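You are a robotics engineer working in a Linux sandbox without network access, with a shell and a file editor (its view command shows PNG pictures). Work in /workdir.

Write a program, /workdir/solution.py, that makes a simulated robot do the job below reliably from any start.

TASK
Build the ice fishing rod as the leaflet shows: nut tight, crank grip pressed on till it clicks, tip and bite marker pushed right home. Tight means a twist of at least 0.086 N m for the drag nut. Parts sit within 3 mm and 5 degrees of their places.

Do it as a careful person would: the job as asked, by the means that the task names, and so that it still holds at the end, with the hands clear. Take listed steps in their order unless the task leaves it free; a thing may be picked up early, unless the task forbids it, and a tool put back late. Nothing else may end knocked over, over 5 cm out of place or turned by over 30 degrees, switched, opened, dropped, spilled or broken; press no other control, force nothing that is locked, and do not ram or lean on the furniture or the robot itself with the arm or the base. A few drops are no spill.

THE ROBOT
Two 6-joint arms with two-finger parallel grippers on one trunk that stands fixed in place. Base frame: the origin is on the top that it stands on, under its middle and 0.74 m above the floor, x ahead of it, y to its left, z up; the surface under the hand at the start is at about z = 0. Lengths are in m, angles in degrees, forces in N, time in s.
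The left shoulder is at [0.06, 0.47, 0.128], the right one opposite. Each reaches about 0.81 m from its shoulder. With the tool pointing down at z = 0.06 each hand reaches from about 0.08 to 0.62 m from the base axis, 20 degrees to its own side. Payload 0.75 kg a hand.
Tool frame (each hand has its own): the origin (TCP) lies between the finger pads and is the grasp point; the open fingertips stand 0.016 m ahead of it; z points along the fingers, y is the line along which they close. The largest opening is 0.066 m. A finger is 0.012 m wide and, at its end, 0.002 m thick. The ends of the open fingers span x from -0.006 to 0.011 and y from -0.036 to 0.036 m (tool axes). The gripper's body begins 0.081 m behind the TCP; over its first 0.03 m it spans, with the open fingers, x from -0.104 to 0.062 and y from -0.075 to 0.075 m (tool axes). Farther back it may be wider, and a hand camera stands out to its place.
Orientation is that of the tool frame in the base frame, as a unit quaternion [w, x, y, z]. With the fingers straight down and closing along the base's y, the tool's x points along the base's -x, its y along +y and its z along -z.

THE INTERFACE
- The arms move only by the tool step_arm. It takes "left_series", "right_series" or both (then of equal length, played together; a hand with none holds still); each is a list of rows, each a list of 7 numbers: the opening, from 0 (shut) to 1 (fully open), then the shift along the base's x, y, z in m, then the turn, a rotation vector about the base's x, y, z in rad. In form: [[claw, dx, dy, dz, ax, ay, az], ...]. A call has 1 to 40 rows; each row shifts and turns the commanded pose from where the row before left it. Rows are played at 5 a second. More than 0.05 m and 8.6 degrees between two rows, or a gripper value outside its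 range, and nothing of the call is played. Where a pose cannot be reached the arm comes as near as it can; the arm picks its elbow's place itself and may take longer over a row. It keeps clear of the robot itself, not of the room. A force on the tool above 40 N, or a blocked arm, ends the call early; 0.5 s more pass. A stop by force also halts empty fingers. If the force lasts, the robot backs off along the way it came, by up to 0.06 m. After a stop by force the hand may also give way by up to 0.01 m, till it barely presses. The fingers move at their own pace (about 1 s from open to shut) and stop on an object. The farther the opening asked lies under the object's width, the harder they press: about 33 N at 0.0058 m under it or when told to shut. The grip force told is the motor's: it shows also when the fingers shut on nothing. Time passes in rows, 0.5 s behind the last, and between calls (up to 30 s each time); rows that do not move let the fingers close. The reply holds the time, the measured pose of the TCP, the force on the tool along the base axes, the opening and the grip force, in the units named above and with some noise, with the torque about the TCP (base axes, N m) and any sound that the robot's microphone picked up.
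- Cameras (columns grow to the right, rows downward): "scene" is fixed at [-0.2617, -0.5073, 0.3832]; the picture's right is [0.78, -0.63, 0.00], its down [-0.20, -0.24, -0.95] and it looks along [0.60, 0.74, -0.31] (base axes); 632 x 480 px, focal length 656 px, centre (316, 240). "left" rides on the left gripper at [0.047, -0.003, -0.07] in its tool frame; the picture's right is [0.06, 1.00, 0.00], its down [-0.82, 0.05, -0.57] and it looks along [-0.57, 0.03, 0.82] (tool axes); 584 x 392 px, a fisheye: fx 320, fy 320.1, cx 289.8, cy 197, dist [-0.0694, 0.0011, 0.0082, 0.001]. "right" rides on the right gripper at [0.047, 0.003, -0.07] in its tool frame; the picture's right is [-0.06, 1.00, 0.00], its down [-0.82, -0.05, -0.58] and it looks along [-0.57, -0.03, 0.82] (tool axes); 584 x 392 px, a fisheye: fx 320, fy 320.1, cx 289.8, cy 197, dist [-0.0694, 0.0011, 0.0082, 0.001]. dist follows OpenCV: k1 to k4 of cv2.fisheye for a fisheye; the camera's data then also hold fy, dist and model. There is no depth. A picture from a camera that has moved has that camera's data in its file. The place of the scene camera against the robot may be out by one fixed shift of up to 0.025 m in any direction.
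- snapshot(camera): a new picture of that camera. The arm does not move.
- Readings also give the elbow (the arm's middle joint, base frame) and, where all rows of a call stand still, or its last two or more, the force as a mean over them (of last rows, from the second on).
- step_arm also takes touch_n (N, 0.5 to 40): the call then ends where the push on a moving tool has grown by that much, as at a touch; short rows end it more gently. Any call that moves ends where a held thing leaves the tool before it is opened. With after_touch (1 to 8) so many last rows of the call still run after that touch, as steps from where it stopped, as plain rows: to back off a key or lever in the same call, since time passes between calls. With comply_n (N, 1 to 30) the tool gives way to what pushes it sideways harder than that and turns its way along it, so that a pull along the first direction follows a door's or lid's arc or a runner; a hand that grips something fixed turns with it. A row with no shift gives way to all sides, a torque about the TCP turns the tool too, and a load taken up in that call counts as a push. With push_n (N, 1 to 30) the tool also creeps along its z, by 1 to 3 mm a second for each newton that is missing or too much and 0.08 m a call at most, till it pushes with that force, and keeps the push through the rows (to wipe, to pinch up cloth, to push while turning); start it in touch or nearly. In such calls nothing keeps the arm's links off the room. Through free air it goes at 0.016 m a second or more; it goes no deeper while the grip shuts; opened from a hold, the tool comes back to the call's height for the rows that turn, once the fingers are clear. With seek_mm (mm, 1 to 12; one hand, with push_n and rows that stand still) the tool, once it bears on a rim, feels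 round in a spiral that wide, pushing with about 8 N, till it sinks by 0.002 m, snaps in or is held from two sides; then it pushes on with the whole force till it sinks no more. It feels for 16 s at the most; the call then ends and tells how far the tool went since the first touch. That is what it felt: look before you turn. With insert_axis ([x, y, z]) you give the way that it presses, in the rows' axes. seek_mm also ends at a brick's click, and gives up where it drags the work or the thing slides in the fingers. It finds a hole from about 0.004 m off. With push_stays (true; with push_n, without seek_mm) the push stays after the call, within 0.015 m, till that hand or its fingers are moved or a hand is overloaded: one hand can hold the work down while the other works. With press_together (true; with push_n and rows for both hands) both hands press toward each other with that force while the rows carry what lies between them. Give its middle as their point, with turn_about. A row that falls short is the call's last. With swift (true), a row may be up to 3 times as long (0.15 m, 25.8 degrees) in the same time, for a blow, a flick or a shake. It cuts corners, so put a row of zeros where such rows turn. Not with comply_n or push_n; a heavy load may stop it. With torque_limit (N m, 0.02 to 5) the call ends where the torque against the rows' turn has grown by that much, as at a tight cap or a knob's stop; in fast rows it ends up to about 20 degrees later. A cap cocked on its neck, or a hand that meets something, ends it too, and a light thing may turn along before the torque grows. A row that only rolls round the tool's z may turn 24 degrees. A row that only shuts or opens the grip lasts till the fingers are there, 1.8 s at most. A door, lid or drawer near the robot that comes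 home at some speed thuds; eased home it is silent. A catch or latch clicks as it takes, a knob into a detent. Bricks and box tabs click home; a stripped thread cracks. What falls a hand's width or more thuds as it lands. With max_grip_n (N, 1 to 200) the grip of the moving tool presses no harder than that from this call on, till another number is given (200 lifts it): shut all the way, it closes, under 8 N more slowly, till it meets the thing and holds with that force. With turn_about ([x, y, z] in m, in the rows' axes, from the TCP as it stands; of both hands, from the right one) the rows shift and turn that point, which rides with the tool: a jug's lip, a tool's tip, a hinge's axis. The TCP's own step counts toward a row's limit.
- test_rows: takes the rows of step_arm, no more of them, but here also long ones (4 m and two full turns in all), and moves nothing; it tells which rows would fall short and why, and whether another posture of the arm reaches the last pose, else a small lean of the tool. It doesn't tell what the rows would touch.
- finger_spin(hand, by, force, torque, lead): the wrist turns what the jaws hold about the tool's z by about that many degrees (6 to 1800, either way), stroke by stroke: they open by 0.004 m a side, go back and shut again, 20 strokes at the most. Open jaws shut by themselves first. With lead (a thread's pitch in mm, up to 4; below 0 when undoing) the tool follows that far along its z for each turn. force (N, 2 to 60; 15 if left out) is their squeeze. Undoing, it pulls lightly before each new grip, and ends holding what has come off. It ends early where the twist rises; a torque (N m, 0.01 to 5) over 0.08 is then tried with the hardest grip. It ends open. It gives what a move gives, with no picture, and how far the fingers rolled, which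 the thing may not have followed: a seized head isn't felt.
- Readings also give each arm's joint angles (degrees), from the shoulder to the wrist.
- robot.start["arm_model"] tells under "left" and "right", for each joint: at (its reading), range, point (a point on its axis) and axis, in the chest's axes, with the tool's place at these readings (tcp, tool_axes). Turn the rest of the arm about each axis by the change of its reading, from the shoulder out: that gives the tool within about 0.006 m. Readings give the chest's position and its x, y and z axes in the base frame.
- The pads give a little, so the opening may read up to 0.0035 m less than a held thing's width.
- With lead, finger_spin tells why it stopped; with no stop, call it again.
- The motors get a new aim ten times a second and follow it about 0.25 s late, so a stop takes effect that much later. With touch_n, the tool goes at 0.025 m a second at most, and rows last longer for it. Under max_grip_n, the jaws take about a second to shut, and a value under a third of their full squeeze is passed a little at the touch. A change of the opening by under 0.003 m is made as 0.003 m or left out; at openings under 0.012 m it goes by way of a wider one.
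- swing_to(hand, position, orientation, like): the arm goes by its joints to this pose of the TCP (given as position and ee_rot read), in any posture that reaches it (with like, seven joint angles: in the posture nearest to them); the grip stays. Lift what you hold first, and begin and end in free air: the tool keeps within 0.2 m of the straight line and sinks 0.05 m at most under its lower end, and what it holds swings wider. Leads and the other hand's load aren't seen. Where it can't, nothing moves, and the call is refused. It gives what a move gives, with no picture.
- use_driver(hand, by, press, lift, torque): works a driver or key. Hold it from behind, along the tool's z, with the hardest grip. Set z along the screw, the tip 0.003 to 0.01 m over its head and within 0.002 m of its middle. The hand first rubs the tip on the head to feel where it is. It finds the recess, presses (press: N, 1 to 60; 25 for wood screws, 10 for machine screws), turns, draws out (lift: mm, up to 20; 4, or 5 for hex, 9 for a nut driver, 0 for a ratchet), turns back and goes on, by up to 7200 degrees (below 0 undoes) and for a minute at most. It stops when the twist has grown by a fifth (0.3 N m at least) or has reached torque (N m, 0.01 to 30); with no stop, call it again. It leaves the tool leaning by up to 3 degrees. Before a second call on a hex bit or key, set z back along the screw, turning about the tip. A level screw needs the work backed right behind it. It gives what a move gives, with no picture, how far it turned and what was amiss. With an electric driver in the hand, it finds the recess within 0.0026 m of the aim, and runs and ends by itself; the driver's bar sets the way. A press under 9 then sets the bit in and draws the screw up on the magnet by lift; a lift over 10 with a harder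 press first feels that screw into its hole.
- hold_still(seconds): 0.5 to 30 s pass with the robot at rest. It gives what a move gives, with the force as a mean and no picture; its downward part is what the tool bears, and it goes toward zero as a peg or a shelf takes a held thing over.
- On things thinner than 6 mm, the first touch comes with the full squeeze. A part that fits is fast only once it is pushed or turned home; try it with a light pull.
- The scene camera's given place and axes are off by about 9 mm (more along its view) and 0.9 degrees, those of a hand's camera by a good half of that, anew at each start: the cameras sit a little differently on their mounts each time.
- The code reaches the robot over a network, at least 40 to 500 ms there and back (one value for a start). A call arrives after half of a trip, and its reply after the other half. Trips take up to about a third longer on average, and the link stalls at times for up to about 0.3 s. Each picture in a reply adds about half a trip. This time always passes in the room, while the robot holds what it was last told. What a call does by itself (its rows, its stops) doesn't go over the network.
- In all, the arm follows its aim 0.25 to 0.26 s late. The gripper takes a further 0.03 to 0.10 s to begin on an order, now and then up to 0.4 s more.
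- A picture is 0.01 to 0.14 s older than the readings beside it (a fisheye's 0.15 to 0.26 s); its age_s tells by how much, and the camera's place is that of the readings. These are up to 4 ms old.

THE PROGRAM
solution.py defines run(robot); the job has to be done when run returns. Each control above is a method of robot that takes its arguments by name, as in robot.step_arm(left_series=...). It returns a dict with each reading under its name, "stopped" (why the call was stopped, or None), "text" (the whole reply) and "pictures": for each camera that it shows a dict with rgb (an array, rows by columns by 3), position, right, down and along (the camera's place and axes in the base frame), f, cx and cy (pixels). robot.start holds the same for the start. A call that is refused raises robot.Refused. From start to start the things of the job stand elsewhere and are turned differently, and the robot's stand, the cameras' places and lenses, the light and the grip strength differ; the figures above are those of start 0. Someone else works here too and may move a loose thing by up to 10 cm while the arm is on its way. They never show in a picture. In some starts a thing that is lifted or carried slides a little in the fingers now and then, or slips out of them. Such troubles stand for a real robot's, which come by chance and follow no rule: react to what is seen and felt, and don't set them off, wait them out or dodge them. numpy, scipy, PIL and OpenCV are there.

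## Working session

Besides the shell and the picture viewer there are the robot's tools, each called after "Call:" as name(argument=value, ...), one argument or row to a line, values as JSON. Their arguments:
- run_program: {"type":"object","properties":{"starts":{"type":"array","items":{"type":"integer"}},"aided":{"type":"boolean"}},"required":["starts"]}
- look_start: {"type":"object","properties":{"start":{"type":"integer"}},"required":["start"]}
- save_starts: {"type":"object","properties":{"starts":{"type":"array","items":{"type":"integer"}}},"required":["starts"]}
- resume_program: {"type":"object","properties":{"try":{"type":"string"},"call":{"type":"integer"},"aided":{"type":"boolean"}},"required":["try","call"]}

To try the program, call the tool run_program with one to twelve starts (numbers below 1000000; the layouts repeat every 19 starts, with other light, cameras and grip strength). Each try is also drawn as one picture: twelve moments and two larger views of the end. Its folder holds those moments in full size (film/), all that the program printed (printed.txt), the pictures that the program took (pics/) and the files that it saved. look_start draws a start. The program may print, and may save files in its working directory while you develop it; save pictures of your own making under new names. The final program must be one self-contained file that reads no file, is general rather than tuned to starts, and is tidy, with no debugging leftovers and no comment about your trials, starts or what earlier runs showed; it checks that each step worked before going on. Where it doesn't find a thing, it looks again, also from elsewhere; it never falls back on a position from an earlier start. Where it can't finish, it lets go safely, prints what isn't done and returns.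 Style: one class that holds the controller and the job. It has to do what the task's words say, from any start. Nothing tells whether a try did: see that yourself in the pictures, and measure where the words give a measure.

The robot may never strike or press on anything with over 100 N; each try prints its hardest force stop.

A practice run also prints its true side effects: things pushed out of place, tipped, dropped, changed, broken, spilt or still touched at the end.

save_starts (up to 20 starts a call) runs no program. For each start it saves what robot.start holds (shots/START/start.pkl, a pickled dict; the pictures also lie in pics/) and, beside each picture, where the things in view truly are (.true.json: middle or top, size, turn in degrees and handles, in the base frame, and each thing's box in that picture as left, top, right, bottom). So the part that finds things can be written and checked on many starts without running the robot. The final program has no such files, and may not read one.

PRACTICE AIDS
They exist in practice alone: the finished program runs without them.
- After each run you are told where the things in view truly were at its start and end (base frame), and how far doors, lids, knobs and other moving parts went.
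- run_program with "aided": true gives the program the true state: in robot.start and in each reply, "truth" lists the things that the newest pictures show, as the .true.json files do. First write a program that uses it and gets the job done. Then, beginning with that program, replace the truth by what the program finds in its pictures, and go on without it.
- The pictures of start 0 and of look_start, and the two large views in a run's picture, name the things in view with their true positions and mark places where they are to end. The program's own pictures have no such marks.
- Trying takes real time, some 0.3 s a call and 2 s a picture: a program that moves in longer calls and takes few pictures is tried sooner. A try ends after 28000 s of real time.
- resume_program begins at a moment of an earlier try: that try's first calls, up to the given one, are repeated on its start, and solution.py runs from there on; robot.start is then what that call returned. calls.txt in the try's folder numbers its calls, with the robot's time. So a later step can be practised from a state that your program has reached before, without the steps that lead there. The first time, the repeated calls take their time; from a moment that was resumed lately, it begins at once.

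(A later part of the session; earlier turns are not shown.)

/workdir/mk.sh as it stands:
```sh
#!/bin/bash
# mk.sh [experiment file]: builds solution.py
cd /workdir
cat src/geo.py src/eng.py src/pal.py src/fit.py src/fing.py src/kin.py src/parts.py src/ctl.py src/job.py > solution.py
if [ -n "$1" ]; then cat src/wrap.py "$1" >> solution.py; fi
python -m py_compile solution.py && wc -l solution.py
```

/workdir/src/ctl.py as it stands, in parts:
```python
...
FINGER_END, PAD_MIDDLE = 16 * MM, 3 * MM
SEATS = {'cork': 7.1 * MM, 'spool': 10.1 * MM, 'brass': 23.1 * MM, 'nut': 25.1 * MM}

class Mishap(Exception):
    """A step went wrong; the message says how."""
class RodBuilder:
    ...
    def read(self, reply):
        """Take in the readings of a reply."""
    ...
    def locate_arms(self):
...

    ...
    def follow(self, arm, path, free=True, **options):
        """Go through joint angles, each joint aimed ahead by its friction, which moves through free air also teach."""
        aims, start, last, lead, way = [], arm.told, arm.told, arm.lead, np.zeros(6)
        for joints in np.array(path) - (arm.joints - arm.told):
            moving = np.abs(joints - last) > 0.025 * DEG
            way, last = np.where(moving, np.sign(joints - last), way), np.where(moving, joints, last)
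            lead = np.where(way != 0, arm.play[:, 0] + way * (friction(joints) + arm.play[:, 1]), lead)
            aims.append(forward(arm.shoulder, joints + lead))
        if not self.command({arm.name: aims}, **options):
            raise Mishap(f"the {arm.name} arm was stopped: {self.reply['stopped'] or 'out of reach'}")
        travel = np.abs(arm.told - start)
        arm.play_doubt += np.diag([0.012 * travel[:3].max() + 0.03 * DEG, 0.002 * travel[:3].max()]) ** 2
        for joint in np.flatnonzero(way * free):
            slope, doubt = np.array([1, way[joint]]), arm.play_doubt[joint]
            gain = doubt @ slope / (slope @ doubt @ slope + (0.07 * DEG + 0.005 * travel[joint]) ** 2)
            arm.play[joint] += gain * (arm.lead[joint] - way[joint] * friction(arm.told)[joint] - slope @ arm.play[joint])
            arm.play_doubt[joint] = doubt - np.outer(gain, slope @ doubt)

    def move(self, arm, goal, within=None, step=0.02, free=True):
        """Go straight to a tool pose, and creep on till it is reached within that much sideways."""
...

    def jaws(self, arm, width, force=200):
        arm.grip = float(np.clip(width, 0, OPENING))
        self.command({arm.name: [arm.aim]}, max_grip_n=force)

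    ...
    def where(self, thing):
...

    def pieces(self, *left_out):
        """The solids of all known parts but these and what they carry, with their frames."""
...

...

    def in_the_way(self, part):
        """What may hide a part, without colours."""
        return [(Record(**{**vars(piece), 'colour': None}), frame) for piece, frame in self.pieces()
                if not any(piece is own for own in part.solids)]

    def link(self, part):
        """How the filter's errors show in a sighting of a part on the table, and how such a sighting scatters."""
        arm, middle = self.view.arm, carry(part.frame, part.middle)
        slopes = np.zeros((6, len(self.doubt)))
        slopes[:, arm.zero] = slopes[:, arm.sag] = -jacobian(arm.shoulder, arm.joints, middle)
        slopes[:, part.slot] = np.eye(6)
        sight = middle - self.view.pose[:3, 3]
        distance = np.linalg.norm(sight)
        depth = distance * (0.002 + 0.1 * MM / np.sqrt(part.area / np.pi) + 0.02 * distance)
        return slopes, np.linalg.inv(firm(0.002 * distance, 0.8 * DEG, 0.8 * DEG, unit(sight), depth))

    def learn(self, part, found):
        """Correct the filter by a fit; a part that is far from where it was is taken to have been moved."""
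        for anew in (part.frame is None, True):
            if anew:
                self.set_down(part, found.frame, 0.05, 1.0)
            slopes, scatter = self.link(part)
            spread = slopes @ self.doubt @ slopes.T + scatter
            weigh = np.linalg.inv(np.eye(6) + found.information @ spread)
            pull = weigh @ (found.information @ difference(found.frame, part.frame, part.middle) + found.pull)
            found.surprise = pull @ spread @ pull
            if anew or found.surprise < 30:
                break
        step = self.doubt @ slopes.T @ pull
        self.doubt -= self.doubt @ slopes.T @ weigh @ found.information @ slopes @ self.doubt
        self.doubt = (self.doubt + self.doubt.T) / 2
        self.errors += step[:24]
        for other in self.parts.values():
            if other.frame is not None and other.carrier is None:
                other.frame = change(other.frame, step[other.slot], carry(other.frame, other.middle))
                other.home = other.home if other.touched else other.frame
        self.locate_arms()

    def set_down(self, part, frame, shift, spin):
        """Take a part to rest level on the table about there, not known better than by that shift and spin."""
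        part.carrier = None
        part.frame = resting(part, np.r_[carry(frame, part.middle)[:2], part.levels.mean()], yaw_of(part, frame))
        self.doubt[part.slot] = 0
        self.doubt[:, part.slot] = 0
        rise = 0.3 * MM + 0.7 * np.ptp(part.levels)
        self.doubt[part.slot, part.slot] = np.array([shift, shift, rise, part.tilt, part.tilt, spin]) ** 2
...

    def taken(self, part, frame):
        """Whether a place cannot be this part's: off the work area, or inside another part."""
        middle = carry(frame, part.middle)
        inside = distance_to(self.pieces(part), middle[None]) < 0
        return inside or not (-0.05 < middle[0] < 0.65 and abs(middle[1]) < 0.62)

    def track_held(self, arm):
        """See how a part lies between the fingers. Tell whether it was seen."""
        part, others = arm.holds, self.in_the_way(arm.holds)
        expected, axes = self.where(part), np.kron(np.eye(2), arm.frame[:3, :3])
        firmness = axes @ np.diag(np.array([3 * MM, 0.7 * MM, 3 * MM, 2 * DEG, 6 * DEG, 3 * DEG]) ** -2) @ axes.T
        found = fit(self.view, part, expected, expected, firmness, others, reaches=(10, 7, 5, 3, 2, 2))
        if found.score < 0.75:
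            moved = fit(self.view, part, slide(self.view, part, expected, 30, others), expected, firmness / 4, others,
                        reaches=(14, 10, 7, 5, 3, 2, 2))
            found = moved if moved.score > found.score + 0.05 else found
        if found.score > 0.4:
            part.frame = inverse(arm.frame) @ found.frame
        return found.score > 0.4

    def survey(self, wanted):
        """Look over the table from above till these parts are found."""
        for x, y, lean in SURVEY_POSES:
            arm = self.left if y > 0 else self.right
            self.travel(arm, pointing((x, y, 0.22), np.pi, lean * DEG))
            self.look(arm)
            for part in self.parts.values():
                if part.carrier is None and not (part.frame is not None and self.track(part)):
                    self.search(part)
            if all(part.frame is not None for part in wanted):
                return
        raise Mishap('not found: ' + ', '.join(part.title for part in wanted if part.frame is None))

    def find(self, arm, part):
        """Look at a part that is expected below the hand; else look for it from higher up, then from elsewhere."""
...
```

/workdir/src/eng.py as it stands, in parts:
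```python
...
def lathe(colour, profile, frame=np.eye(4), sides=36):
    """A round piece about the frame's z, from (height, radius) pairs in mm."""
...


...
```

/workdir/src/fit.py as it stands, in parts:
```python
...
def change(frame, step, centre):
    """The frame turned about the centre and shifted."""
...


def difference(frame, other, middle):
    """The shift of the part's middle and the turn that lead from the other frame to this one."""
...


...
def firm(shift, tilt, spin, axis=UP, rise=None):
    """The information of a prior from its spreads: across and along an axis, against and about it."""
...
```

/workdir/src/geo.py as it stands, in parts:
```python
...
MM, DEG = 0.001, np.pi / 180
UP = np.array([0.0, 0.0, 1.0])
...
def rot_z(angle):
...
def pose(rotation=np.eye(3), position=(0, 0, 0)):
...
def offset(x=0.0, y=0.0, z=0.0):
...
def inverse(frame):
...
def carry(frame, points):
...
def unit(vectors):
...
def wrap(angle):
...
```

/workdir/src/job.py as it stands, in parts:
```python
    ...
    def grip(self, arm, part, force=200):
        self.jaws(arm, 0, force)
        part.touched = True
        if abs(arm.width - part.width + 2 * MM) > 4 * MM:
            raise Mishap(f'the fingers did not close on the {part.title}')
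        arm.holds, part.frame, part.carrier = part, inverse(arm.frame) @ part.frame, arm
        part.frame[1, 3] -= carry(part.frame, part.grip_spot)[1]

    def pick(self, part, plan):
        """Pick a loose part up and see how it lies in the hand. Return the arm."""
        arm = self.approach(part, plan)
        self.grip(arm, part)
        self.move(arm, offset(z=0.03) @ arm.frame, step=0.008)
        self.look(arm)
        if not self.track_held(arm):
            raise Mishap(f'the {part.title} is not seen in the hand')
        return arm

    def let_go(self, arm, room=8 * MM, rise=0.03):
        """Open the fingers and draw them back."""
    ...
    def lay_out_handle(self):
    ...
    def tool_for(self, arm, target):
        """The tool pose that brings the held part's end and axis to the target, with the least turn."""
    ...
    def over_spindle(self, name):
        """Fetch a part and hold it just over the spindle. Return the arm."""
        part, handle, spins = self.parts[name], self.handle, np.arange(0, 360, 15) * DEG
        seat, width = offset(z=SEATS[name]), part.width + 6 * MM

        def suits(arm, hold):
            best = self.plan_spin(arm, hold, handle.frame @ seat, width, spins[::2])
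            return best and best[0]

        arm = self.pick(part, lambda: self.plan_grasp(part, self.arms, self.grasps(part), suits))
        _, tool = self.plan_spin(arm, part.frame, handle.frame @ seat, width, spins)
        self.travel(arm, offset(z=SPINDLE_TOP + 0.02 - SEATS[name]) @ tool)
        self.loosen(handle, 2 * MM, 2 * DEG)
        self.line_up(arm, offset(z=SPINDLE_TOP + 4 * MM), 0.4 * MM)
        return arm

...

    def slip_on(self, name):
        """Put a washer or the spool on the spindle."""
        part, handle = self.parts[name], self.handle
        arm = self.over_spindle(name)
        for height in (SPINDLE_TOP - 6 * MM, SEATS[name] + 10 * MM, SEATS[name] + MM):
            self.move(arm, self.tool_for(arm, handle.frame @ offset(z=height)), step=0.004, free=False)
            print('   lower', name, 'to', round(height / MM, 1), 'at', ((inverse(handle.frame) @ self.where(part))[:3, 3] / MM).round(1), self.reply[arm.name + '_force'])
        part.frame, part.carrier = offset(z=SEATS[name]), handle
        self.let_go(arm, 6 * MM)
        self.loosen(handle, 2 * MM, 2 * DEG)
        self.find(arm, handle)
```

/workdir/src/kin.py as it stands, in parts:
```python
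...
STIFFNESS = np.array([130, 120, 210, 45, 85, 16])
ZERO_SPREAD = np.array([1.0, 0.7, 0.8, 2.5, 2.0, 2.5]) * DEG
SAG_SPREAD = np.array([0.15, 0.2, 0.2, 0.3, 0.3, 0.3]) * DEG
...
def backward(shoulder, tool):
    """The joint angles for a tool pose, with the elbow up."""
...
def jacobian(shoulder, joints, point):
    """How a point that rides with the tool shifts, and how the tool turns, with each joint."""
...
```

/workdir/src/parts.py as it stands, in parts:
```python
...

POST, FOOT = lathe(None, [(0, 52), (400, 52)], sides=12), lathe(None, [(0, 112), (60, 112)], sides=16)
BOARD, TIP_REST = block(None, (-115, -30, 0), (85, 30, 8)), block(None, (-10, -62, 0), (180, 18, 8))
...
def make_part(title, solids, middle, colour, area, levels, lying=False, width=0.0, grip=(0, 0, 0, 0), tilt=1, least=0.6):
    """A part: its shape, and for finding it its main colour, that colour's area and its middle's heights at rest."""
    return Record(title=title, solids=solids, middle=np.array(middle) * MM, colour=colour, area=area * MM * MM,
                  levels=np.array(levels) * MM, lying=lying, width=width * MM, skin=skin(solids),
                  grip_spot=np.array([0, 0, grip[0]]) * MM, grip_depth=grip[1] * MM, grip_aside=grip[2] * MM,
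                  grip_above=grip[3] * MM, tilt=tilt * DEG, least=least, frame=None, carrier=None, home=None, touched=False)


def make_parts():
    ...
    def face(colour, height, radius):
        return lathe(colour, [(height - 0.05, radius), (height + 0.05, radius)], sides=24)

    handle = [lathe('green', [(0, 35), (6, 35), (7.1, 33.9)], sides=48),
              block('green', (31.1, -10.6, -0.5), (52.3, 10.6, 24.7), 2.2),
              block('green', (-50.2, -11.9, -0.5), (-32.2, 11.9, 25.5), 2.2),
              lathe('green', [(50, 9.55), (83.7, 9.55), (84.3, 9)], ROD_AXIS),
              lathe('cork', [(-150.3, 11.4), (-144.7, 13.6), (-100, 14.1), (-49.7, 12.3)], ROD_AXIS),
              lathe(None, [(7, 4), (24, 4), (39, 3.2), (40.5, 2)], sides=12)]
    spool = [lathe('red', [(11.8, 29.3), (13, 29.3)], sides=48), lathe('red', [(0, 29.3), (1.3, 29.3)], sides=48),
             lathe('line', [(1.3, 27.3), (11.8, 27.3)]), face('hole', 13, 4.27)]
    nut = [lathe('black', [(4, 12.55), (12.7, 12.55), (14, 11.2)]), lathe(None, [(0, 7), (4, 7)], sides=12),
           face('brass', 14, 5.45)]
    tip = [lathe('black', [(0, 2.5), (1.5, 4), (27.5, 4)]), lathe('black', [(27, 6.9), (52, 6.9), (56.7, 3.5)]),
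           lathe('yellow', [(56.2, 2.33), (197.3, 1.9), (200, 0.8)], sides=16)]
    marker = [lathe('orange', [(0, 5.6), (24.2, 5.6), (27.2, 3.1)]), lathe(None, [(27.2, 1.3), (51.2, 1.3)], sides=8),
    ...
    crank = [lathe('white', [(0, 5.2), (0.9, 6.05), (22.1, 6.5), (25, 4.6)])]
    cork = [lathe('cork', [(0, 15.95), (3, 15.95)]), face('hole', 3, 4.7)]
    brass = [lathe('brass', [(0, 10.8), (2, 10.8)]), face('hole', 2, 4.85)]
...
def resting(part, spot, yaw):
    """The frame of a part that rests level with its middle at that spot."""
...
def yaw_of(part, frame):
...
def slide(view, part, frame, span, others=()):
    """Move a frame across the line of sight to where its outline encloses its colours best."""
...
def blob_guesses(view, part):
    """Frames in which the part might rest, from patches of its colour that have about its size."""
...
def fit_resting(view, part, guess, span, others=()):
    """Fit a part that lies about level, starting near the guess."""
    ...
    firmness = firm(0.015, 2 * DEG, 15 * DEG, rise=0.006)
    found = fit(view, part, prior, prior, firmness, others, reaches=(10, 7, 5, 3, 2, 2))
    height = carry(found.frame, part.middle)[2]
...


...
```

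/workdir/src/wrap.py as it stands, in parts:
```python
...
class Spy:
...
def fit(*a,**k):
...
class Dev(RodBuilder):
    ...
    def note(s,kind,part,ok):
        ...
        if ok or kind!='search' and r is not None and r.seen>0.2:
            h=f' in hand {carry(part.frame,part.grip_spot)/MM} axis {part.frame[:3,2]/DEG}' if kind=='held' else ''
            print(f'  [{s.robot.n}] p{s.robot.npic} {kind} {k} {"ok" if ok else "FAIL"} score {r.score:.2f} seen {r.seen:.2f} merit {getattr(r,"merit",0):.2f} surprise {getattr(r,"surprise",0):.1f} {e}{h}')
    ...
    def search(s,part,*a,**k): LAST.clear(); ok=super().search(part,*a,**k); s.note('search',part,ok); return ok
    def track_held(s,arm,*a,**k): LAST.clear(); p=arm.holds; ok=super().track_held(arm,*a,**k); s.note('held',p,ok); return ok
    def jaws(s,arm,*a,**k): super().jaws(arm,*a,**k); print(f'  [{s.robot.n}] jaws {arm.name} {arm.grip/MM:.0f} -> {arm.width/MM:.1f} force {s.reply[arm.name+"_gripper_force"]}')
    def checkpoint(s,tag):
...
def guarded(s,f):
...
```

```bash
cd /workdir; python - <<'E'
c=open('src/ctl.py').read()
i=c.index("    def in_the_way"); j=c.index("    def taken(")
c=c[:i]+'''    def link(self, part):
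        """How the filter's errors show in a sighting of a part, and how such a sighting scatters."""
        arm, middle = self.view.arm, carry(self.where(part), part.middle)
        slopes, thing = np.zeros((6, len(self.doubt))), part
        while thing is not None and thing is not arm:
            lever = np.eye(6)
            lever[:3, 3:] = np.cross(middle - carry(self.where(thing), thing.middle), np.eye(3))
            axes = np.eye(3) if thing.carrier is None else self.where(thing.carrier)[:3, :3]
            slopes[:, thing.slot] = lever @ np.kron(np.eye(2), axes)
            thing = thing.carrier
        if thing is None:
            slopes[:, arm.zero] = slopes[:, arm.sag] = -jacobian(arm.shoulder, arm.joints, middle)
        sight = middle - self.view.pose[:3, 3]
        distance = np.linalg.norm(sight)
        depth = distance * (0.002 + 0.1 * MM / np.sqrt(part.area / np.pi) + 0.02 * distance)
        return slopes, np.linalg.inv(firm(0.002 * distance, 0.8 * DEG, 0.8 * DEG, unit(sight), depth))

    def learn(self, part, found):
        """Correct the filter by a fit; a part that is far from where it was expected is taken to have moved."""
        for anew in (part.frame is None, True):
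            if anew and part.carrier is None:
                self.set_down(part, found.frame, 0.05, 1.0)
            elif anew:
                self.attach(part, part.carrier, found.frame, (6, 6, 6), (10, 10, 10))
            slopes, scatter = self.link(part)
            spread = slopes @ self.doubt @ slopes.T + scatter
            weigh = np.linalg.inv(np.eye(6) + found.information @ spread)
            pull = weigh @ (found.information @ difference(found.frame, self.where(part), part.middle) + found.pull)
            found.surprise = pull @ spread @ pull
            if anew or found.surprise < 25:
                break
        step = self.doubt @ slopes.T @ pull
        self.doubt -= self.doubt @ slopes.T @ weigh @ found.information @ slopes @ self.doubt
        self.doubt = (self.doubt + self.doubt.T) / 2
        self.errors += step[:24]
        for other in self.parts.values():
            if other.frame is not None:
                other.frame = change(other.frame, step[other.slot], carry(other.frame, other.middle))
                other.home = other.home if other.touched else other.frame
        self.locate_arms()

    def attach(self, part, carrier, frame, shifts, turns):
        """Take a part to be on a carrier at that frame, within shifts (mm) and turns (degrees) in the carrier's axes."""
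        part.carrier, part.frame = carrier, frame if carrier is None else inverse(self.where(carrier)) @ frame
        self.doubt[part.slot] = 0
        self.doubt[:, part.slot] = 0
        self.doubt[part.slot, part.slot] = np.r_[np.multiply(shifts, MM), np.multiply(turns, DEG)] ** 2

    def set_down(self, part, frame, shift, spin):
        """Take a part to rest level about there, not known better than by that shift and spin."""
        levels = part.levels if part.touched else part.levels[:part.laid_out]
        frame = resting(part, np.r_[carry(frame, part.middle)[:2], levels.mean()], yaw_of(part, frame))
        self.attach(part, None, frame, (shift / MM, shift / MM, 0.4 + 0.7 * np.ptp(levels) / MM), (part.tilt, part.tilt, spin / DEG))

    def loosen(self, part, shifts, turns):
        """Allow for a part's having been nudged."""
        self.doubt[part.slot, part.slot] += np.r_[np.multiply(shifts, MM), np.multiply(turns, DEG)] ** 2

    def track(self, part):
        """Find a part near where it is expected in the last picture. Tell whether it was there."""
        view, expected = self.view, self.where(part)
        others = [entry for entry in self.pieces() if not any(entry[0] is own for own in part.solids)]
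        slopes, scatter = self.link(part)
        spread = slopes @ self.doubt @ slopes.T + scatter + np.diag([1.5 * MM] * 3 + [1 * DEG] * 3) ** 2
        distance = np.linalg.norm(carry(expected, part.middle) - view.pose[:3, 3])
        span = np.clip(3 * np.sqrt(spread[0, 0] + spread[1, 1]) / distance * view.focal[0], 12, 45)
        found = fit(view, part, slide(view, part, expected, span, others), expected, np.linalg.inv(2 * spread), others, REACHES)
        if found.score < 0.75:
            wider = fit(view, part, slide(view, part, expected, span + 25, others), expected, np.linalg.inv(30 * spread), others,
                        (14, *REACHES))
            found = wider if wider.score > found.score + 0.08 else found
        if found.score < part.least - 0.12 * (part.carrier is not None) or found.seen < 0.25:
            return False
        self.learn(part, found)
        return True

    def search(self, part):
        """Find a loose part anywhere in the last picture. Tell whether it was found."""
        fits = [fit_resting(self.view, part, guess, 12) for guess in blob_guesses(self.view, part)]
        fits = [found for found in fits if found.merit > part.least and not self.taken(part, found.frame)]
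        if fits:
            part.frame = None
            self.learn(part, max(fits, key=lambda found: found.merit))
        return bool(fits)

'''+c[j:]
i=c.index("    def track_held"); j=c.index("    def survey(")
c=c[:i]+c[j:]
c=c.replace("SEATS = {'cork': 7.1 * MM, 'spool': 10.1 * MM, 'brass': 23.1 * MM, 'nut': 25.1 * MM}","SEATS = {'cork': 7.8 * MM, 'spool': 10.8 * MM, 'brass': 23.8 * MM, 'nut': 25.8 * MM}")
c=c.replace('''            moving = np.abs(joints - last) > 0.025 * DEG
''','''            onward = np.sign(joints - last) == np.sign(lead - arm.play[:, 0])
            moving = np.abs(joints - last) > np.where(onward, 0.02 * DEG, LEAST_RETURN)
''')
c=c.replace('''    def jaws(self''','''    def advance(self, arm, goal, way, step=2.5 * MM):
        """Creep along a line to a tool pose. Return how much of the way is left where the tool is held up."""
        stalls, left = 0, (goal - arm.frame)[:3, 3] @ way
        while left > 0.6 * MM and stalls < 2:
            self.move(arm, offset(*(-way * max(left - step, -0.5 * MM))) @ goal)
            before, left = left, (goal - arm.frame)[:3, 3] @ way
            stalls = stalls + 1 if before - left < 0.35 * step else 0
        return left

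    def jaws(self''')
open('src/ctl.py','w').write(c)
k=open('src/kin.py').read()
k=k.replace("ZERO_SPREAD =","LEAST_RETURN = np.array([0.025, 0.07, 0.05, 0.08, 0.08, 0.3]) * DEG\nZERO_SPREAD =")
open('src/kin.py','w').write(k)
p=open('src/parts.py').read()
p=p.replace("tilt=tilt * DEG, least=least,","tilt=tilt, least=least, laid_out=2 if colour in ('black', 'white') else 1,\n                 ")
p=p.replace("reaches=(10, 7, 5, 3, 2, 2))","REACHES)").replace("POST, FOOT","REACHES = (10, 7, 5, 3, 2, 2)\nPOST, FOOT")
p=p.replace("cork = [lathe('cork', [(0, 15.95), (3, 15.95)]), face('hole', 3, 4.7)]","cork = [lathe('cork', [(0, 15.95), (3, 15.95)]), face('hole', 3, 4.7)]")
p=p.replace("lathe(None, [(7, 4), (24, 4), (39, 3.2), (40.5, 2)], sides=12)]","lathe(None, [(7, 4), (25.5, 4), (39, 3.2), (40.5, 2)], sides=12)]")
open('src/parts.py','w').write(p)
j=open('src/job.py').read()
j=j.replace('''        arm.holds, part.frame, part.carrier = part, inverse(arm.frame) @ part.frame, arm
''','''        arm.holds = part
        self.attach(part, arm, self.where(part), (1, 0.4, 1), (1.5, 3, 2))
''')
j=j.replace("if not self.track_held(arm):\n            raise Mishap(f'the {part.title}","if not self.track(part):\n            raise Mishap(f'the {part.title}")
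j=j.replace("if not self.track_held(arm):","if not self.track(arm.holds):")
j=j.replace("self.loosen(handle, 2 * MM, 2 * DEG)","self.loosen(handle, (2, 2, 0), (0, 0, 2))")
i=j.index("    def slip_on")
j=j[:i]+'''    def shake(self, arm, way, size):
        """Rub to and fro across the way in, keeping the push."""
        across = unit(np.cross(way, arm.frame[:3, 3] - arm.shoulder))
        for side in (across, np.cross(way, across)):
            middle = arm.frame
            path = [backward(arm.shoulder, offset(*(side * size * share)) @ middle) for share in (0.5, 1, 0.5, 0, -0.5, -1, -0.5, 0)]
            self.follow(arm, path, free=False)

    def slip_on(self, name):
        """Put a washer or the spool on the spindle."""
        part, handle = self.parts[name], self.handle
        arm = self.over_spindle(name)
        proud = max(FINGER_END - part.frame[2, 3], 0)
        goal = self.tool_for(arm, handle.frame @ offset(z=SEATS[name] + proud + 0.5 * MM))
        for k in range(4):
            left = self.advance(arm, goal, -UP)
            print('   lower', name, 'left', round(left / MM, 1), 'at', ((inverse(handle.frame) @ self.where(part))[:3, 3] / MM).round(1), self.reply[arm.name + '_force'])
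            if left < 2 * MM:
                break
            self.shake(arm, -UP, (2 + 0.5 * k) * MM)
        self.attach(part, handle, handle.frame @ offset(z=SEATS[name]) @ pose(rot_z(yaw_of(part, inverse(handle.frame) @ self.where(part)))), (1, 1, 2), (2, 2, 2))
        self.let_go(arm, 6 * MM, 0.02)
        self.loosen(handle, (2, 2, 0), (0, 0, 2))
        self.find(arm, handle)
        self.track(part)
'''
open('src/job.py','w').write(j)
w=open('src/wrap.py').read()
w=w.replace("    def track_held(s,arm,*a,**k): LAST.clear(); p=arm.holds; ok=super().track_held(arm,*a,**k); s.note('held',p,ok); return ok\n","")
w=w.replace("""if kind=='held' else ''""","""if part.carrier in s.arms else f' on handle {part.frame[:3,3]/MM} axis {part.frame[:3,2]/DEG}' if part.carrier is not None else ''
            if t is not None and part.carrier is s.handle: h+=f' TRUE z {t["foot_top_z"]} tilt {t["tilt"]}'""").replace("part.carrier in s.arms","any(part.carrier is a for a in s.arms)")
open('src/wrap.py','w').write(w)
E
cat > exp/e1.py <<'E'
def job(s):
    s.survey(list(s.parts.values())); s.checkpoint('survey')
    s.lay_out_handle(); s.checkpoint('handle')
    for n in ('cork','spool','brass'):
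        s.slip_on(n); s.checkpoint(n)
    a=s.over_spindle('nut'); s.checkpoint('overnut')
def run(robot): guarded(Dev(Spy(robot)),job)
E
./mk.sh exp/e1.py
```

```text
1212 solution.py
```

Call:
run_program(
  starts=[1,2,5,6],
  aided=true,
)

```text
start 1: the program ran to its end; ended at 350 s after 241 calls; force stops 0; side effects: jig nut is still touched; picture: runs/011_start1/film.png
truly, at the start (base frame, m): rod handle middle [0.242, 0.128, 0.02], turned -72.0 degrees; cork washer middle [0.39, 0.199, 0.02], turned -85.0 degrees; red line spool middle [0.203, -0.101, 0.012], turned -161.0 degrees; brass washer middle [0.395, 0.144, 0.019], turned -85.0 degrees; yellow rod tip middle [0.364, -0.133, 0.02], turned -90.0 degrees; bite marker middle [0.32, -0.122, 0.02], turned -90.0 degrees; drag nut middle [0.285, 0.288, 0.007], turned 32.0 degrees; crank grip middle [0.165, 0.341, 0.006], turned 77.0 degrees; tip rest middle [0.342, -0.118, 0.011], turned -90.0 degrees; leaflet middle [0.549, 0.165, 0.133], turned -88.0 degrees; woolly hat middle [0.571, 0.548, 0.093], turned -75.0 degrees; parts board middle [0.389, 0.214, 0.012], turned -85.0 degrees
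truly, at the end (base frame, m): rod handle middle [0.243, 0.074, 0.02], turned -89.0 degrees; red line spool middle [0.243, 0.04, 0.023], turned -109.0 degrees; brass washer middle [0.243, 0.04, 0.026], turned 61.0 degrees; yellow rod tip middle [0.364, -0.133, 0.02], turned -90.0 degrees; bite marker middle [0.32, -0.122, 0.02], turned -90.0 degrees; drag nut middle [0.243, 0.04, 0.051], turned 5.0 degrees; crank grip middle [0.165, 0.341, 0.006], turned 77.0 degrees; tip rest middle [0.342, -0.118, 0.011], turned -90.0 degrees; parts board middle [0.389, 0.214, 0.012], turned -85.0 degrees; leaflet middle [0.549, 0.165, 0.133], turned -88.0 degrees; ice fishing lure middle [0.58, -0.5, 0.006], turned -88.0 degrees; ice fishing lure middle [0.62, -0.42, 0.006], turned -101.0 degrees
it 0.00 surprise 0.2 err [-0.83  0.16 -0.03]
  [176] p25 track brass ok score 0.83 seen 1.00 merit 0.00 surprise 0.3 err [-0.89  0.24 -0.03]
  [181] jaws left 0 -> 19.6 force 23.1
  [184] p26 track brass ok score 0.82 seen 0.74 merit 0.00 surprise 3.4 err [-1.18 -0.1  -0.53] in hand [ 3.24 -0.25 16.64] axis [  9.87   0.14 -56.44]
  [187] p27 track brass ok score 0.82 seen 0.71 merit 0.00 surprise 2.2 err [-2.12 -0.35 -0.01] in hand [ 3.08 -0.08 16.85] axis [  9.4    0.32 -56.52]
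  [187] p27 track handle ok score 0.77 seen 0.46 merit 0.00 surprise 0.2 err [-3.1  -0.87  0.13] yaw -0.4
  [195] p28 track brass ok score 0.79 seen 0.72 merit 0.00 surprise 0.9 err [-1.41 -0.79  0.01] in hand [ 3.09 -0.11 16.73] axis [  8.41   0.51 -56.67]
  [195] p28 track handle ok score 0.79 seen 0.49 merit 0.00 surprise 0.5 err [-2.67 -1.19  0.13] yaw -0.3
   lower brass left 0.3 at [ 0.6 -0.2 24.6] [-7.1, 16.2, 1.4]
  [204] jaws left 26 -> 25.5 force 0.1
  [207] p29 track handle ok score 0.79 seen 0.45 merit 0.00 surprise 0.2 err [-2.32 -1.06  0.14] yaw -0.2
  [207] p29 track brass ok score 0.94 seen 1.00 merit 0.00 surprise 0.9 err [-1.25 -0.48 -0.57] on handle [ 0.24  0.22 24.29] axis [ 0.74  1.34 57.28] TRUE z [0.025, 0.027] tilt 0
== checkpoint brass call 207 t 303.4 zero L [ 0.6   0.3  -0.46 -0.98  1.29  2.12] R [ 0.63 -0.19 -0.11 -1.11  0.23 -0.69]
  [210] p30 track nut ok score 0.93 seen 1.00 merit 0.00 surprise 0.1 err [-1.96  0.39  0.05]
  [213] p31 track nut ok score 0.88 seen 1.00 merit 0.00 surprise 0.5 err [-2.08  0.16  0.01]
  [218] p32 track nut ok score 0.85 seen 1.00 merit 0.00 surprise 0.2 err [-2.05  0.12  0.02]
  [221] jaws left 0 -> 23.5 force 22.9
  [224] p33 track nut ok score 0.86 seen 0.73 merit 0.00 surprise 0.1 err [-1.78  0.12 -0.3 ] in hand [ 0.82  0.01 15.23] axis [ -0.16  -0.43 -57.29]
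  [227] p34 track nut ok score 0.86 seen 0.73 merit 0.00 surprise 0.1 err [-1.13 -0.39  0.41] in hand [ 0.86 -0.02 15.16] axis [ -0.21  -0.29 -57.29]
  [227] p34 track handle ok score 0.79 seen 0.46 merit 0.00 surprise 0.1 err [-2.3  -1.24  0.14] yaw -0.1
  [238] p35 track nut ok score 0.84 seen 0.73 merit 0.00 surprise 0.6 err [-1.37 -0.77  0.65] in hand [ 0.99 -0.03 15.  ] axis [ -0.46  -0.31 -57.29]
  [238] p35 track handle ok score 0.86 seen 0.42 merit 0.00 surprise 0.0 err [-2.36 -1.22  0.15] yaw -0.1
== checkpoint overnut call 241 t 350.2 zero L [ 0.6   0.29 -0.41 -1.01  1.24  2.13] R [ 0.63 -0.2  -0.1  -1.11  0.24 -0.69]
calls 241 pictures 35 t 350.2 cpu 7

start 2: the program ran to its end; ended at 83 s after 68 calls; force stops 0; side effects: jig drag is still touched; picture: runs/011_start2/film.png
truly, at the start (base frame, m): rod handle middle [0.177, 0.248, 0.02], turned -58.0 degrees; cork washer middle [0.359, 0.381, 0.02], turned -91.0 degrees; red line spool middle [0.127, 0.008, 0.012], turned 159.0 degrees; brass washer middle [0.358, 0.326, 0.019], turned -91.0 degrees; yellow rod tip middle [0.338, -0.002, 0.02], turned -70.0 degrees; bite marker middle [0.293, -0.007, 0.02], turned -70.0 degrees; drag nut middle [0.388, 0.452, 0.015], turned 111.0 degrees; crank grip middle [0.311, 0.487, 0.006], turned 168.0 degrees; ice fishing lure middle [0.58, -0.4, 0.006], turned -88.0 degrees; parts board middle [0.359, 0.396, 0.012], turned -91.0 degrees; ice fishing lure middle [0.62, -0.32, 0.006], turned -101.0 degrees; cloudberry jar middle [0.63, -0.72, 0.053], turned -127.0 degrees; woolly hat middle [0.57, 0.648, 0.093], turned -75.0 degrees; leaflet middle [0.558, 0.168, 0.133], turned -99.0 degrees
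truly, at the end (base frame, m): rod handle middle [0.203, -0.007, 0.02], turned -81.0 degrees; cork washer middle [0.356, 0.381, 0.048], turned -95.0 degrees; red line spool middle [0.127, 0.008, 0.012], turned 159.0 degrees; brass washer middle [0.357, 0.327, 0.019], turned -91.0 degrees; yellow rod tip middle [0.338, -0.002, 0.02], turned -70.0 degrees; bite marker middle [0.293, -0.007, 0.02], turned -70.0 degrees; drag nut middle [0.388, 0.452, 0.015], turned 111.0 degrees; crank grip middle [0.311, 0.487, 0.006], turned 168.0 degrees; parts board middle [0.358, 0.397, 0.012], turned -91.0 degrees; leaflet middle [0.558, 0.168, 0.133], turned -99.0 degrees; tip rest middle [0.312, 0.004, 0.011], turned -70.0 degrees; ice fishing lure middle [0.58, -0.4, 0.006], turned -88.0 degrees; ice fishing lure middle [0.62, -0.32, 0.006], turned -101.0 degrees
6 seen 1.00 merit 0.00 surprise 0.3 err [ 1.19  2.82 -0.  ]
  [27] p8 track nut ok score 0.96 seen 1.00 merit 0.00 surprise 0.2 err [1.91 3.43 0.12]
  [27] p8 track crank ok score 0.79 seen 1.00 merit 0.00 surprise 2.2 err [ 1.69  6.72 -2.19]
  [30] p9 track cork ok score 0.98 seen 0.52 merit 0.00 surprise 0.5 err [1.5  3.08 0.01]
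  [30] p9 search brass ok score 0.83 seen 0.37 merit 0.69 surprise 0.0 err [0.85 2.58 0.  ]
  [30] p9 track nut ok score 0.96 seen 1.00 merit 0.00 surprise 0.2 err [1.8  3.46 0.52]
== checkpoint survey call 30 t 39.9 zero L [-0.06 -0.3  -0.2   0.62  0.69 -0.08] R [-0.83 -0.28  0.1   0.53  1.71  2.58]
  [33] p10 track handle ok score 0.92 seen 0.72 merit 0.00 surprise 1.9 err [-0.73  0.71  0.14] yaw 0.5
  [36] p11 track handle ok score 0.88 seen 0.60 merit 0.00 surprise 0.7 err [-1.08  0.79  0.16] yaw 0.4
  [39] p12 track handle ok score 0.89 seen 0.54 merit 0.00 surprise 0.4 err [-1.19  0.85  0.18] yaw 0.4
  [43] jaws left 0 -> 23.2 force 23.9
  [46] p13 track handle ok score 0.90 seen 0.42 merit 0.00 surprise 0.6 err [-1.14  1.05 28.14] yaw 0.5 in hand [-37.66  -0.09  27.19] axis [ -0.02  -0.04 -57.3 ]
  [49] jaws left 31 -> 31.0 force 0.0
  [52] p14 track handle ok score 0.83 seen 0.58 merit 0.00 surprise 0.1 err [-0.37  0.33  0.01] yaw 0.5
== checkpoint handle call 52 t 65.7 zero L [ 0.07 -0.08 -0.24  0.34  0.89 -0.03] R [-0.74 -0.28  0.14  0.64  1.72  2.61]
  [55] p15 track cork ok score 0.96 seen 1.00 merit 0.00 surprise 0.2 err [-0.77  2.12  0.01]
  [58] p16 track cork ok score 0.92 seen 1.00 merit 0.00 surprise 0.5 err [-0.89  1.87  0.02]
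  [63] p17 track cork FAIL score 0.50 seen 1.00 merit 0.00 surprise 0.0 err [-0.89  1.87  0.02]
  [65] jaws left 0 -> 28.8 force 24.0
  [68] p18 track cork FAIL score 0.46 seen 0.75 merit 0.00 surprise 0.0 err [-1.34  0.87  0.32] in hand [ 3.64  0.   11.02] axis [  9.11  -0.03 -56.57]
Traceback (most recent call last):
  File "solution.py", line 1203, in guarded
    try: f(s)
         ~^^^
  File "solution.py", line 1210, in job
    s.slip_on(n); s.checkpoint(n)
    ~~~~~~~~~^^^
  File "solution.py", line 1125, in slip_on
    arm = self.over_spindle(name)
  File "solution.py", line 1104, in over_spindle
    arm = self.pick(part, lambda: self.plan_grasp(part, self.arms, self.grasps(part), suits))
  File "solution.py", line 1020, in pick
    raise Mishap(f'the {part.title} is not seen in the hand')
<run_path>.Mishap: the cork washer is not seen in the hand
calls 68 pictures 18 t 83.0 cpu 5

start 5: the program ran to its end; ended at 244 s after 237 calls; force stops 0; side effects: jig nut is still touched; picture: runs/011_start5/film.png
truly, at the start (base frame, m): rod handle middle [0.173, 0.19, 0.02], turned -79.0 degrees; cork washer middle [0.356, 0.292, 0.02], turned -96.0 degrees; red line spool middle [0.184, -0.053, 0.012], turned 90.0 degrees; brass washer middle [0.35, 0.238, 0.019], turned -96.0 degrees; yellow rod tip middle [0.368, -0.066, 0.02], turned -100.0 degrees; bite marker middle [0.327, -0.047, 0.02], turned -100.0 degrees; drag nut middle [0.36, 0.337, 0.015], turned -96.0 degrees; crank grip middle [0.511, 0.334, 0.006], turned -168.0 degrees; woolly hat middle [0.57, 0.548, 0.093], turned -75.0 degrees; ice fishing lure middle [0.58, -0.5, 0.006], turned -88.0 degrees; parts board middle [0.357, 0.307, 0.012], turned -96.0 degrees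; ice fishing lure middle [0.62, -0.42, 0.006], turned -101.0 degrees; cloudberry jar middle [0.63, -0.82, 0.053], turned -127.0 degrees
truly, at the end (base frame, m): rod handle middle [0.229, 0.117, 0.02], turned -89.0 degrees; red line spool middle [0.23, 0.084, 0.023], turned 94.0 degrees; brass washer middle [0.23, 0.082, 0.026], turned -124.0 degrees; yellow rod tip middle [0.368, -0.066, 0.02], turned -100.0 degrees; bite marker middle [0.327, -0.047, 0.02], turned -100.0 degrees; drag nut middle [0.231, 0.083, 0.051], turned -79.0 degrees; crank grip middle [0.511, 0.334, 0.006], turned -168.0 degrees; tip rest middle [0.349, -0.047, 0.011], turned -100.0 degrees; parts board middle [0.357, 0.307, 0.012], turned -96.0 degrees; leaflet middle [0.542, 0.049, 0.133], turned -83.0 degrees; ice fishing lure middle [0.58, -0.5, 0.006], turned -88.0 degrees; ice fishing lure middle [0.62, -0.42, 0.006], turned -101.0 degrees
5 track brass ok score 0.78 seen 1.00 merit 0.00 surprise 1.0 err [-4.47 -4.29  0.03]
  [170] p26 track brass ok score 0.77 seen 1.00 merit 0.00 surprise 0.8 err [-4.49 -4.14  0.02]
  [172] jaws left 0 -> 20.6 force 33.2
  [175] p27 track brass ok score 0.73 seen 0.76 merit 0.00 surprise 0.0 err [-5.2  -3.57  0.08] in hand [ 2.76 -0.1  12.34] axis [  1.56   0.39 -57.27]
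  [178] p28 track brass ok score 0.82 seen 0.73 merit 0.00 surprise 1.9 err [-6.42 -3.63 -0.16] in hand [ 2.77 -0.   12.09] axis [  0.36   0.07 -57.29]
  [178] p28 track handle ok score 0.79 seen 0.38 merit 0.00 surprise 0.2 err [-5.97 -3.49  0.03] yaw 0.1
  [187] p29 track brass ok score 0.84 seen 0.74 merit 0.00 surprise 1.4 err [-6.39 -3.51 -0.27] in hand [ 2.8   0.02 11.89] axis [ -0.3    0.39 -57.29]
  [187] p29 track handle ok score 0.84 seen 0.35 merit 0.00 surprise 0.1 err [-5.91 -3.66  0.03] yaw 0.0
   lower brass left 1.2 at [ 1.1 -0.4 28.6] [1.0, -6.2, 12.0]
  [198] jaws left 27 -> 26.6 force 0.0
  [201] p30 track handle ok score 0.85 seen 0.40 merit 0.00 surprise 0.2 err [-5.81 -3.9   0.03] yaw 0.1
  [201] p30 track brass ok score 0.91 seen 1.00 merit 0.00 surprise 3.4 err [-6.4  -3.48  0.11] on handle [ 1.13 -0.2  25.09] axis [ 1.98 -0.23 57.26] TRUE z [0.025, 0.028] tilt 3
== checkpoint brass call 201 t 207.9 zero L [ 0.3   0.14 -0.46 -1.89  1.94  1.45] R [0. 0. 0. 0. 0. 0.]
  [204] p31 track nut ok score 0.90 seen 1.00 merit 0.00 surprise 1.3 err [-3.98 -3.15 -0.04]
  [207] p32 track nut ok score 0.82 seen 1.00 merit 0.00 surprise 0.1 err [-4.08 -3.18  0.13]
  [211] p33 track nut ok score 0.78 seen 1.00 merit 0.00 surprise 0.2 err [-4.12 -3.11  0.21]
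  [214] jaws left 0 -> 23.8 force 33.2
  [217] p34 track nut ok score 0.85 seen 0.77 merit 0.00 surprise 0.0 err [-4.81 -2.73  0.51] in hand [ 0.91 -0.01 15.29] axis [ -0.22   0.01 -57.3 ]
  [220] p35 track nut ok score 0.85 seen 0.75 merit 0.00 surprise 0.0 err [-6.39 -2.81 -0.29] in hand [ 0.94 -0.02 15.28] axis [ -0.29   0.09 -57.29]
  [220] p35 track handle ok score 0.85 seen 0.38 merit 0.00 surprise 0.2 err [-5.55 -3.69  0.02] yaw 0.0
  [228] p36 track nut ok score 0.81 seen 0.76 merit 0.00 surprise 0.1 err [-6.78 -3.66  0.54] in hand [ 0.97 -0.04 15.23] axis [ -0.33   0.16 -57.29]
  [228] p36 track handle ok score 0.89 seen 0.39 merit 0.00 surprise 0.2 err [-5.74 -3.6   0.02] yaw 0.1
== checkpoint overnut call 237 t 243.8 zero L [ 0.28  0.18 -0.51 -1.85  1.99  1.39] R [0. 0. 0. 0. 0. 0.]
calls 237 pictures 36 t 243.8 cpu 8

start 6: the program ran to its end; ended at 257 s after 247 calls; force stops 0; side effects: jig nut is still touched; picture: runs/011_start6/film.png
truly, at the start (base frame, m): rod handle middle [0.215, 0.297, 0.02], turned -87.0 degrees; cork washer middle [0.435, 0.204, 0.02], turned -92.0 degrees; red line spool middle [0.216, 0.033, 0.012], turned -156.0 degrees; brass washer middle [0.433, 0.149, 0.019], turned -92.0 degrees; yellow rod tip middle [0.447, -0.056, 0.02], turned -94.0 degrees; bite marker middle [0.404, -0.042, 0.02], turned -94.0 degrees; drag nut middle [0.309, 0.257, 0.007], turned 119.0 degrees; crank grip middle [0.373, 0.342, 0.006], turned 108.0 degrees; ice fishing lure middle [0.63, -0.45, 0.006], turned -88.0 degrees; ice fishing lure middle [0.67, -0.37, 0.006], turned -101.0 degrees; woolly hat middle [0.62, 0.598, 0.093], turned -75.0 degrees; parts board middle [0.435, 0.219, 0.012], turned -92.0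 degrees; leaflet middle [0.598, 0.159, 0.133], turned -86.0 degrees; cloudberry jar middle [0.68, -0.77, 0.053], turned -127.0 degrees
truly, at the end (base frame, m): rod handle middle [0.309, 0.013, 0.02], turned -90.0 degrees; red line spool middle [0.308, -0.02, 0.023], turned -156.0 degrees; brass washer middle [0.31, -0.019, 0.026], turned 36.0 degrees; yellow rod tip middle [0.447, -0.056, 0.02], turned -94.0 degrees; bite marker middle [0.404, -0.042, 0.02], turned -94.0 degrees; drag nut middle [0.309, -0.02, 0.051], turned 35.0 degrees; crank grip middle [0.373, 0.342, 0.006], turned 108.0 degrees; tip rest middle [0.426, -0.04, 0.011], turned -94.0 degrees; parts board middle [0.435, 0.219, 0.012], turned -92.0 degrees; leaflet middle [0.598, 0.159, 0.133], turned -86.0 degrees; ice fishing lure middle [0.63, -0.45, 0.006], turned -88.0 degrees
 0.77 merit 0.00 surprise 0.0 err [-12.72 -10.49  -1.31] in hand [ 2.97 -0.01 11.51] axis [  0.95  -0.06 -57.29]
  [176] p28 track handle ok score 0.87 seen 0.55 merit 0.00 surprise 0.7 err [-12.05 -10.81  -0.01] yaw -1.4
  [187] p29 track brass ok score 0.75 seen 0.74 merit 0.00 surprise 0.0 err [-12.57 -11.23  -1.54] in hand [ 2.95 -0.06 11.41] axis [  0.52   0.4  -57.29]
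  [187] p29 track handle ok score 0.89 seen 0.53 merit 0.00 surprise 0.9 err [-12.24 -10.42  -0.01] yaw -1.5
   lower brass left 0.5 at [-0.2  0.9 28.4] [1.7, -4.4, 5.5]
  [203] jaws left 27 -> 26.8 force 0.0
  [206] p30 track handle ok score 0.87 seen 0.49 merit 0.00 surprise 0.8 err [-12.92 -10.65  -0.02] yaw -1.5
  [206] p30 track brass ok score 0.93 seen 1.00 merit 0.00 surprise 3.1 err [-12.65 -10.8   -0.31] on handle [-0.59  0.78 24.73] axis [-1.48  1.75 57.25] TRUE z [0.025, 0.028] tilt 3
== checkpoint brass call 206 t 213.0 zero L [ 0.73 -0.23 -0.65 -6.28  1.54 -0.01] R [0. 0. 0. 0. 0. 0.]
  [209] p31 track nut ok score 0.93 seen 1.00 merit 0.00 surprise 0.1 err [-6.8  -9.95  1.07]
  [212] p32 track nut FAIL score 0.00 seen 1.00 merit 0.00 surprise 0.0 err [22.2  33.05  1.07]
  [215] p33 track nut FAIL score 0.00 seen 1.00 merit 0.00 surprise 0.0 err [22.2  33.05  1.07]
  [215] p33 search nut ok score 0.92 seen 1.00 merit 0.91 surprise 0.2 err [-7.44 -9.42  1.41]
  [218] p34 track nut ok score 0.92 seen 1.00 merit 0.00 surprise 0.1 err [-7.42 -9.37  1.18]
  [221] p35 track nut ok score 0.87 seen 1.00 merit 0.00 surprise 0.2 err [-7.41 -9.51  1.06]
  [224] p36 track nut ok score 0.85 seen 1.00 merit 0.00 surprise 0.3 err [-7.32 -9.51  1.23]
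  [227] jaws left 0 -> 23.1 force 33.0
  [230] p37 track nut ok score 0.88 seen 0.74 merit 0.00 surprise 0.2 err [-6.74 -9.6   0.86] in hand [-0.04 -0.02 15.6 ] axis [  0.79  -0.12 -57.29]
  [233] p38 track nut ok score 0.86 seen 0.72 merit 0.00 surprise 0.5 err [-12.94 -10.05   0.48] in hand [ 0.09 -0.03 15.48] axis [  0.39  -0.2  -57.29]
  [233] p38 track handle ok score 0.87 seen 0.45 merit 0.00 surprise 0.2 err [-12.53 -10.78  -0.02] yaw -1.4
  [244] p39 track nut ok score 0.85 seen 0.72 merit 0.00 surprise 0.2 err [-12.83 -10.43   0.16] in hand [ 0.17 -0.03 15.4 ] axis [  0.21  -0.22 -57.29]
  [244] p39 track handle ok score 0.85 seen 0.46 merit 0.00 surprise 0.5 err [-12.67 -10.96  -0.02] yaw -1.4
== checkpoint overnut call 247 t 256.9 zero L [ 0.74 -0.24 -0.63 -6.31  1.52  0.02] R [0. 0. 0. 0. 0. 0.]
calls 247 pictures 39 t 256.9 cpu 8
```

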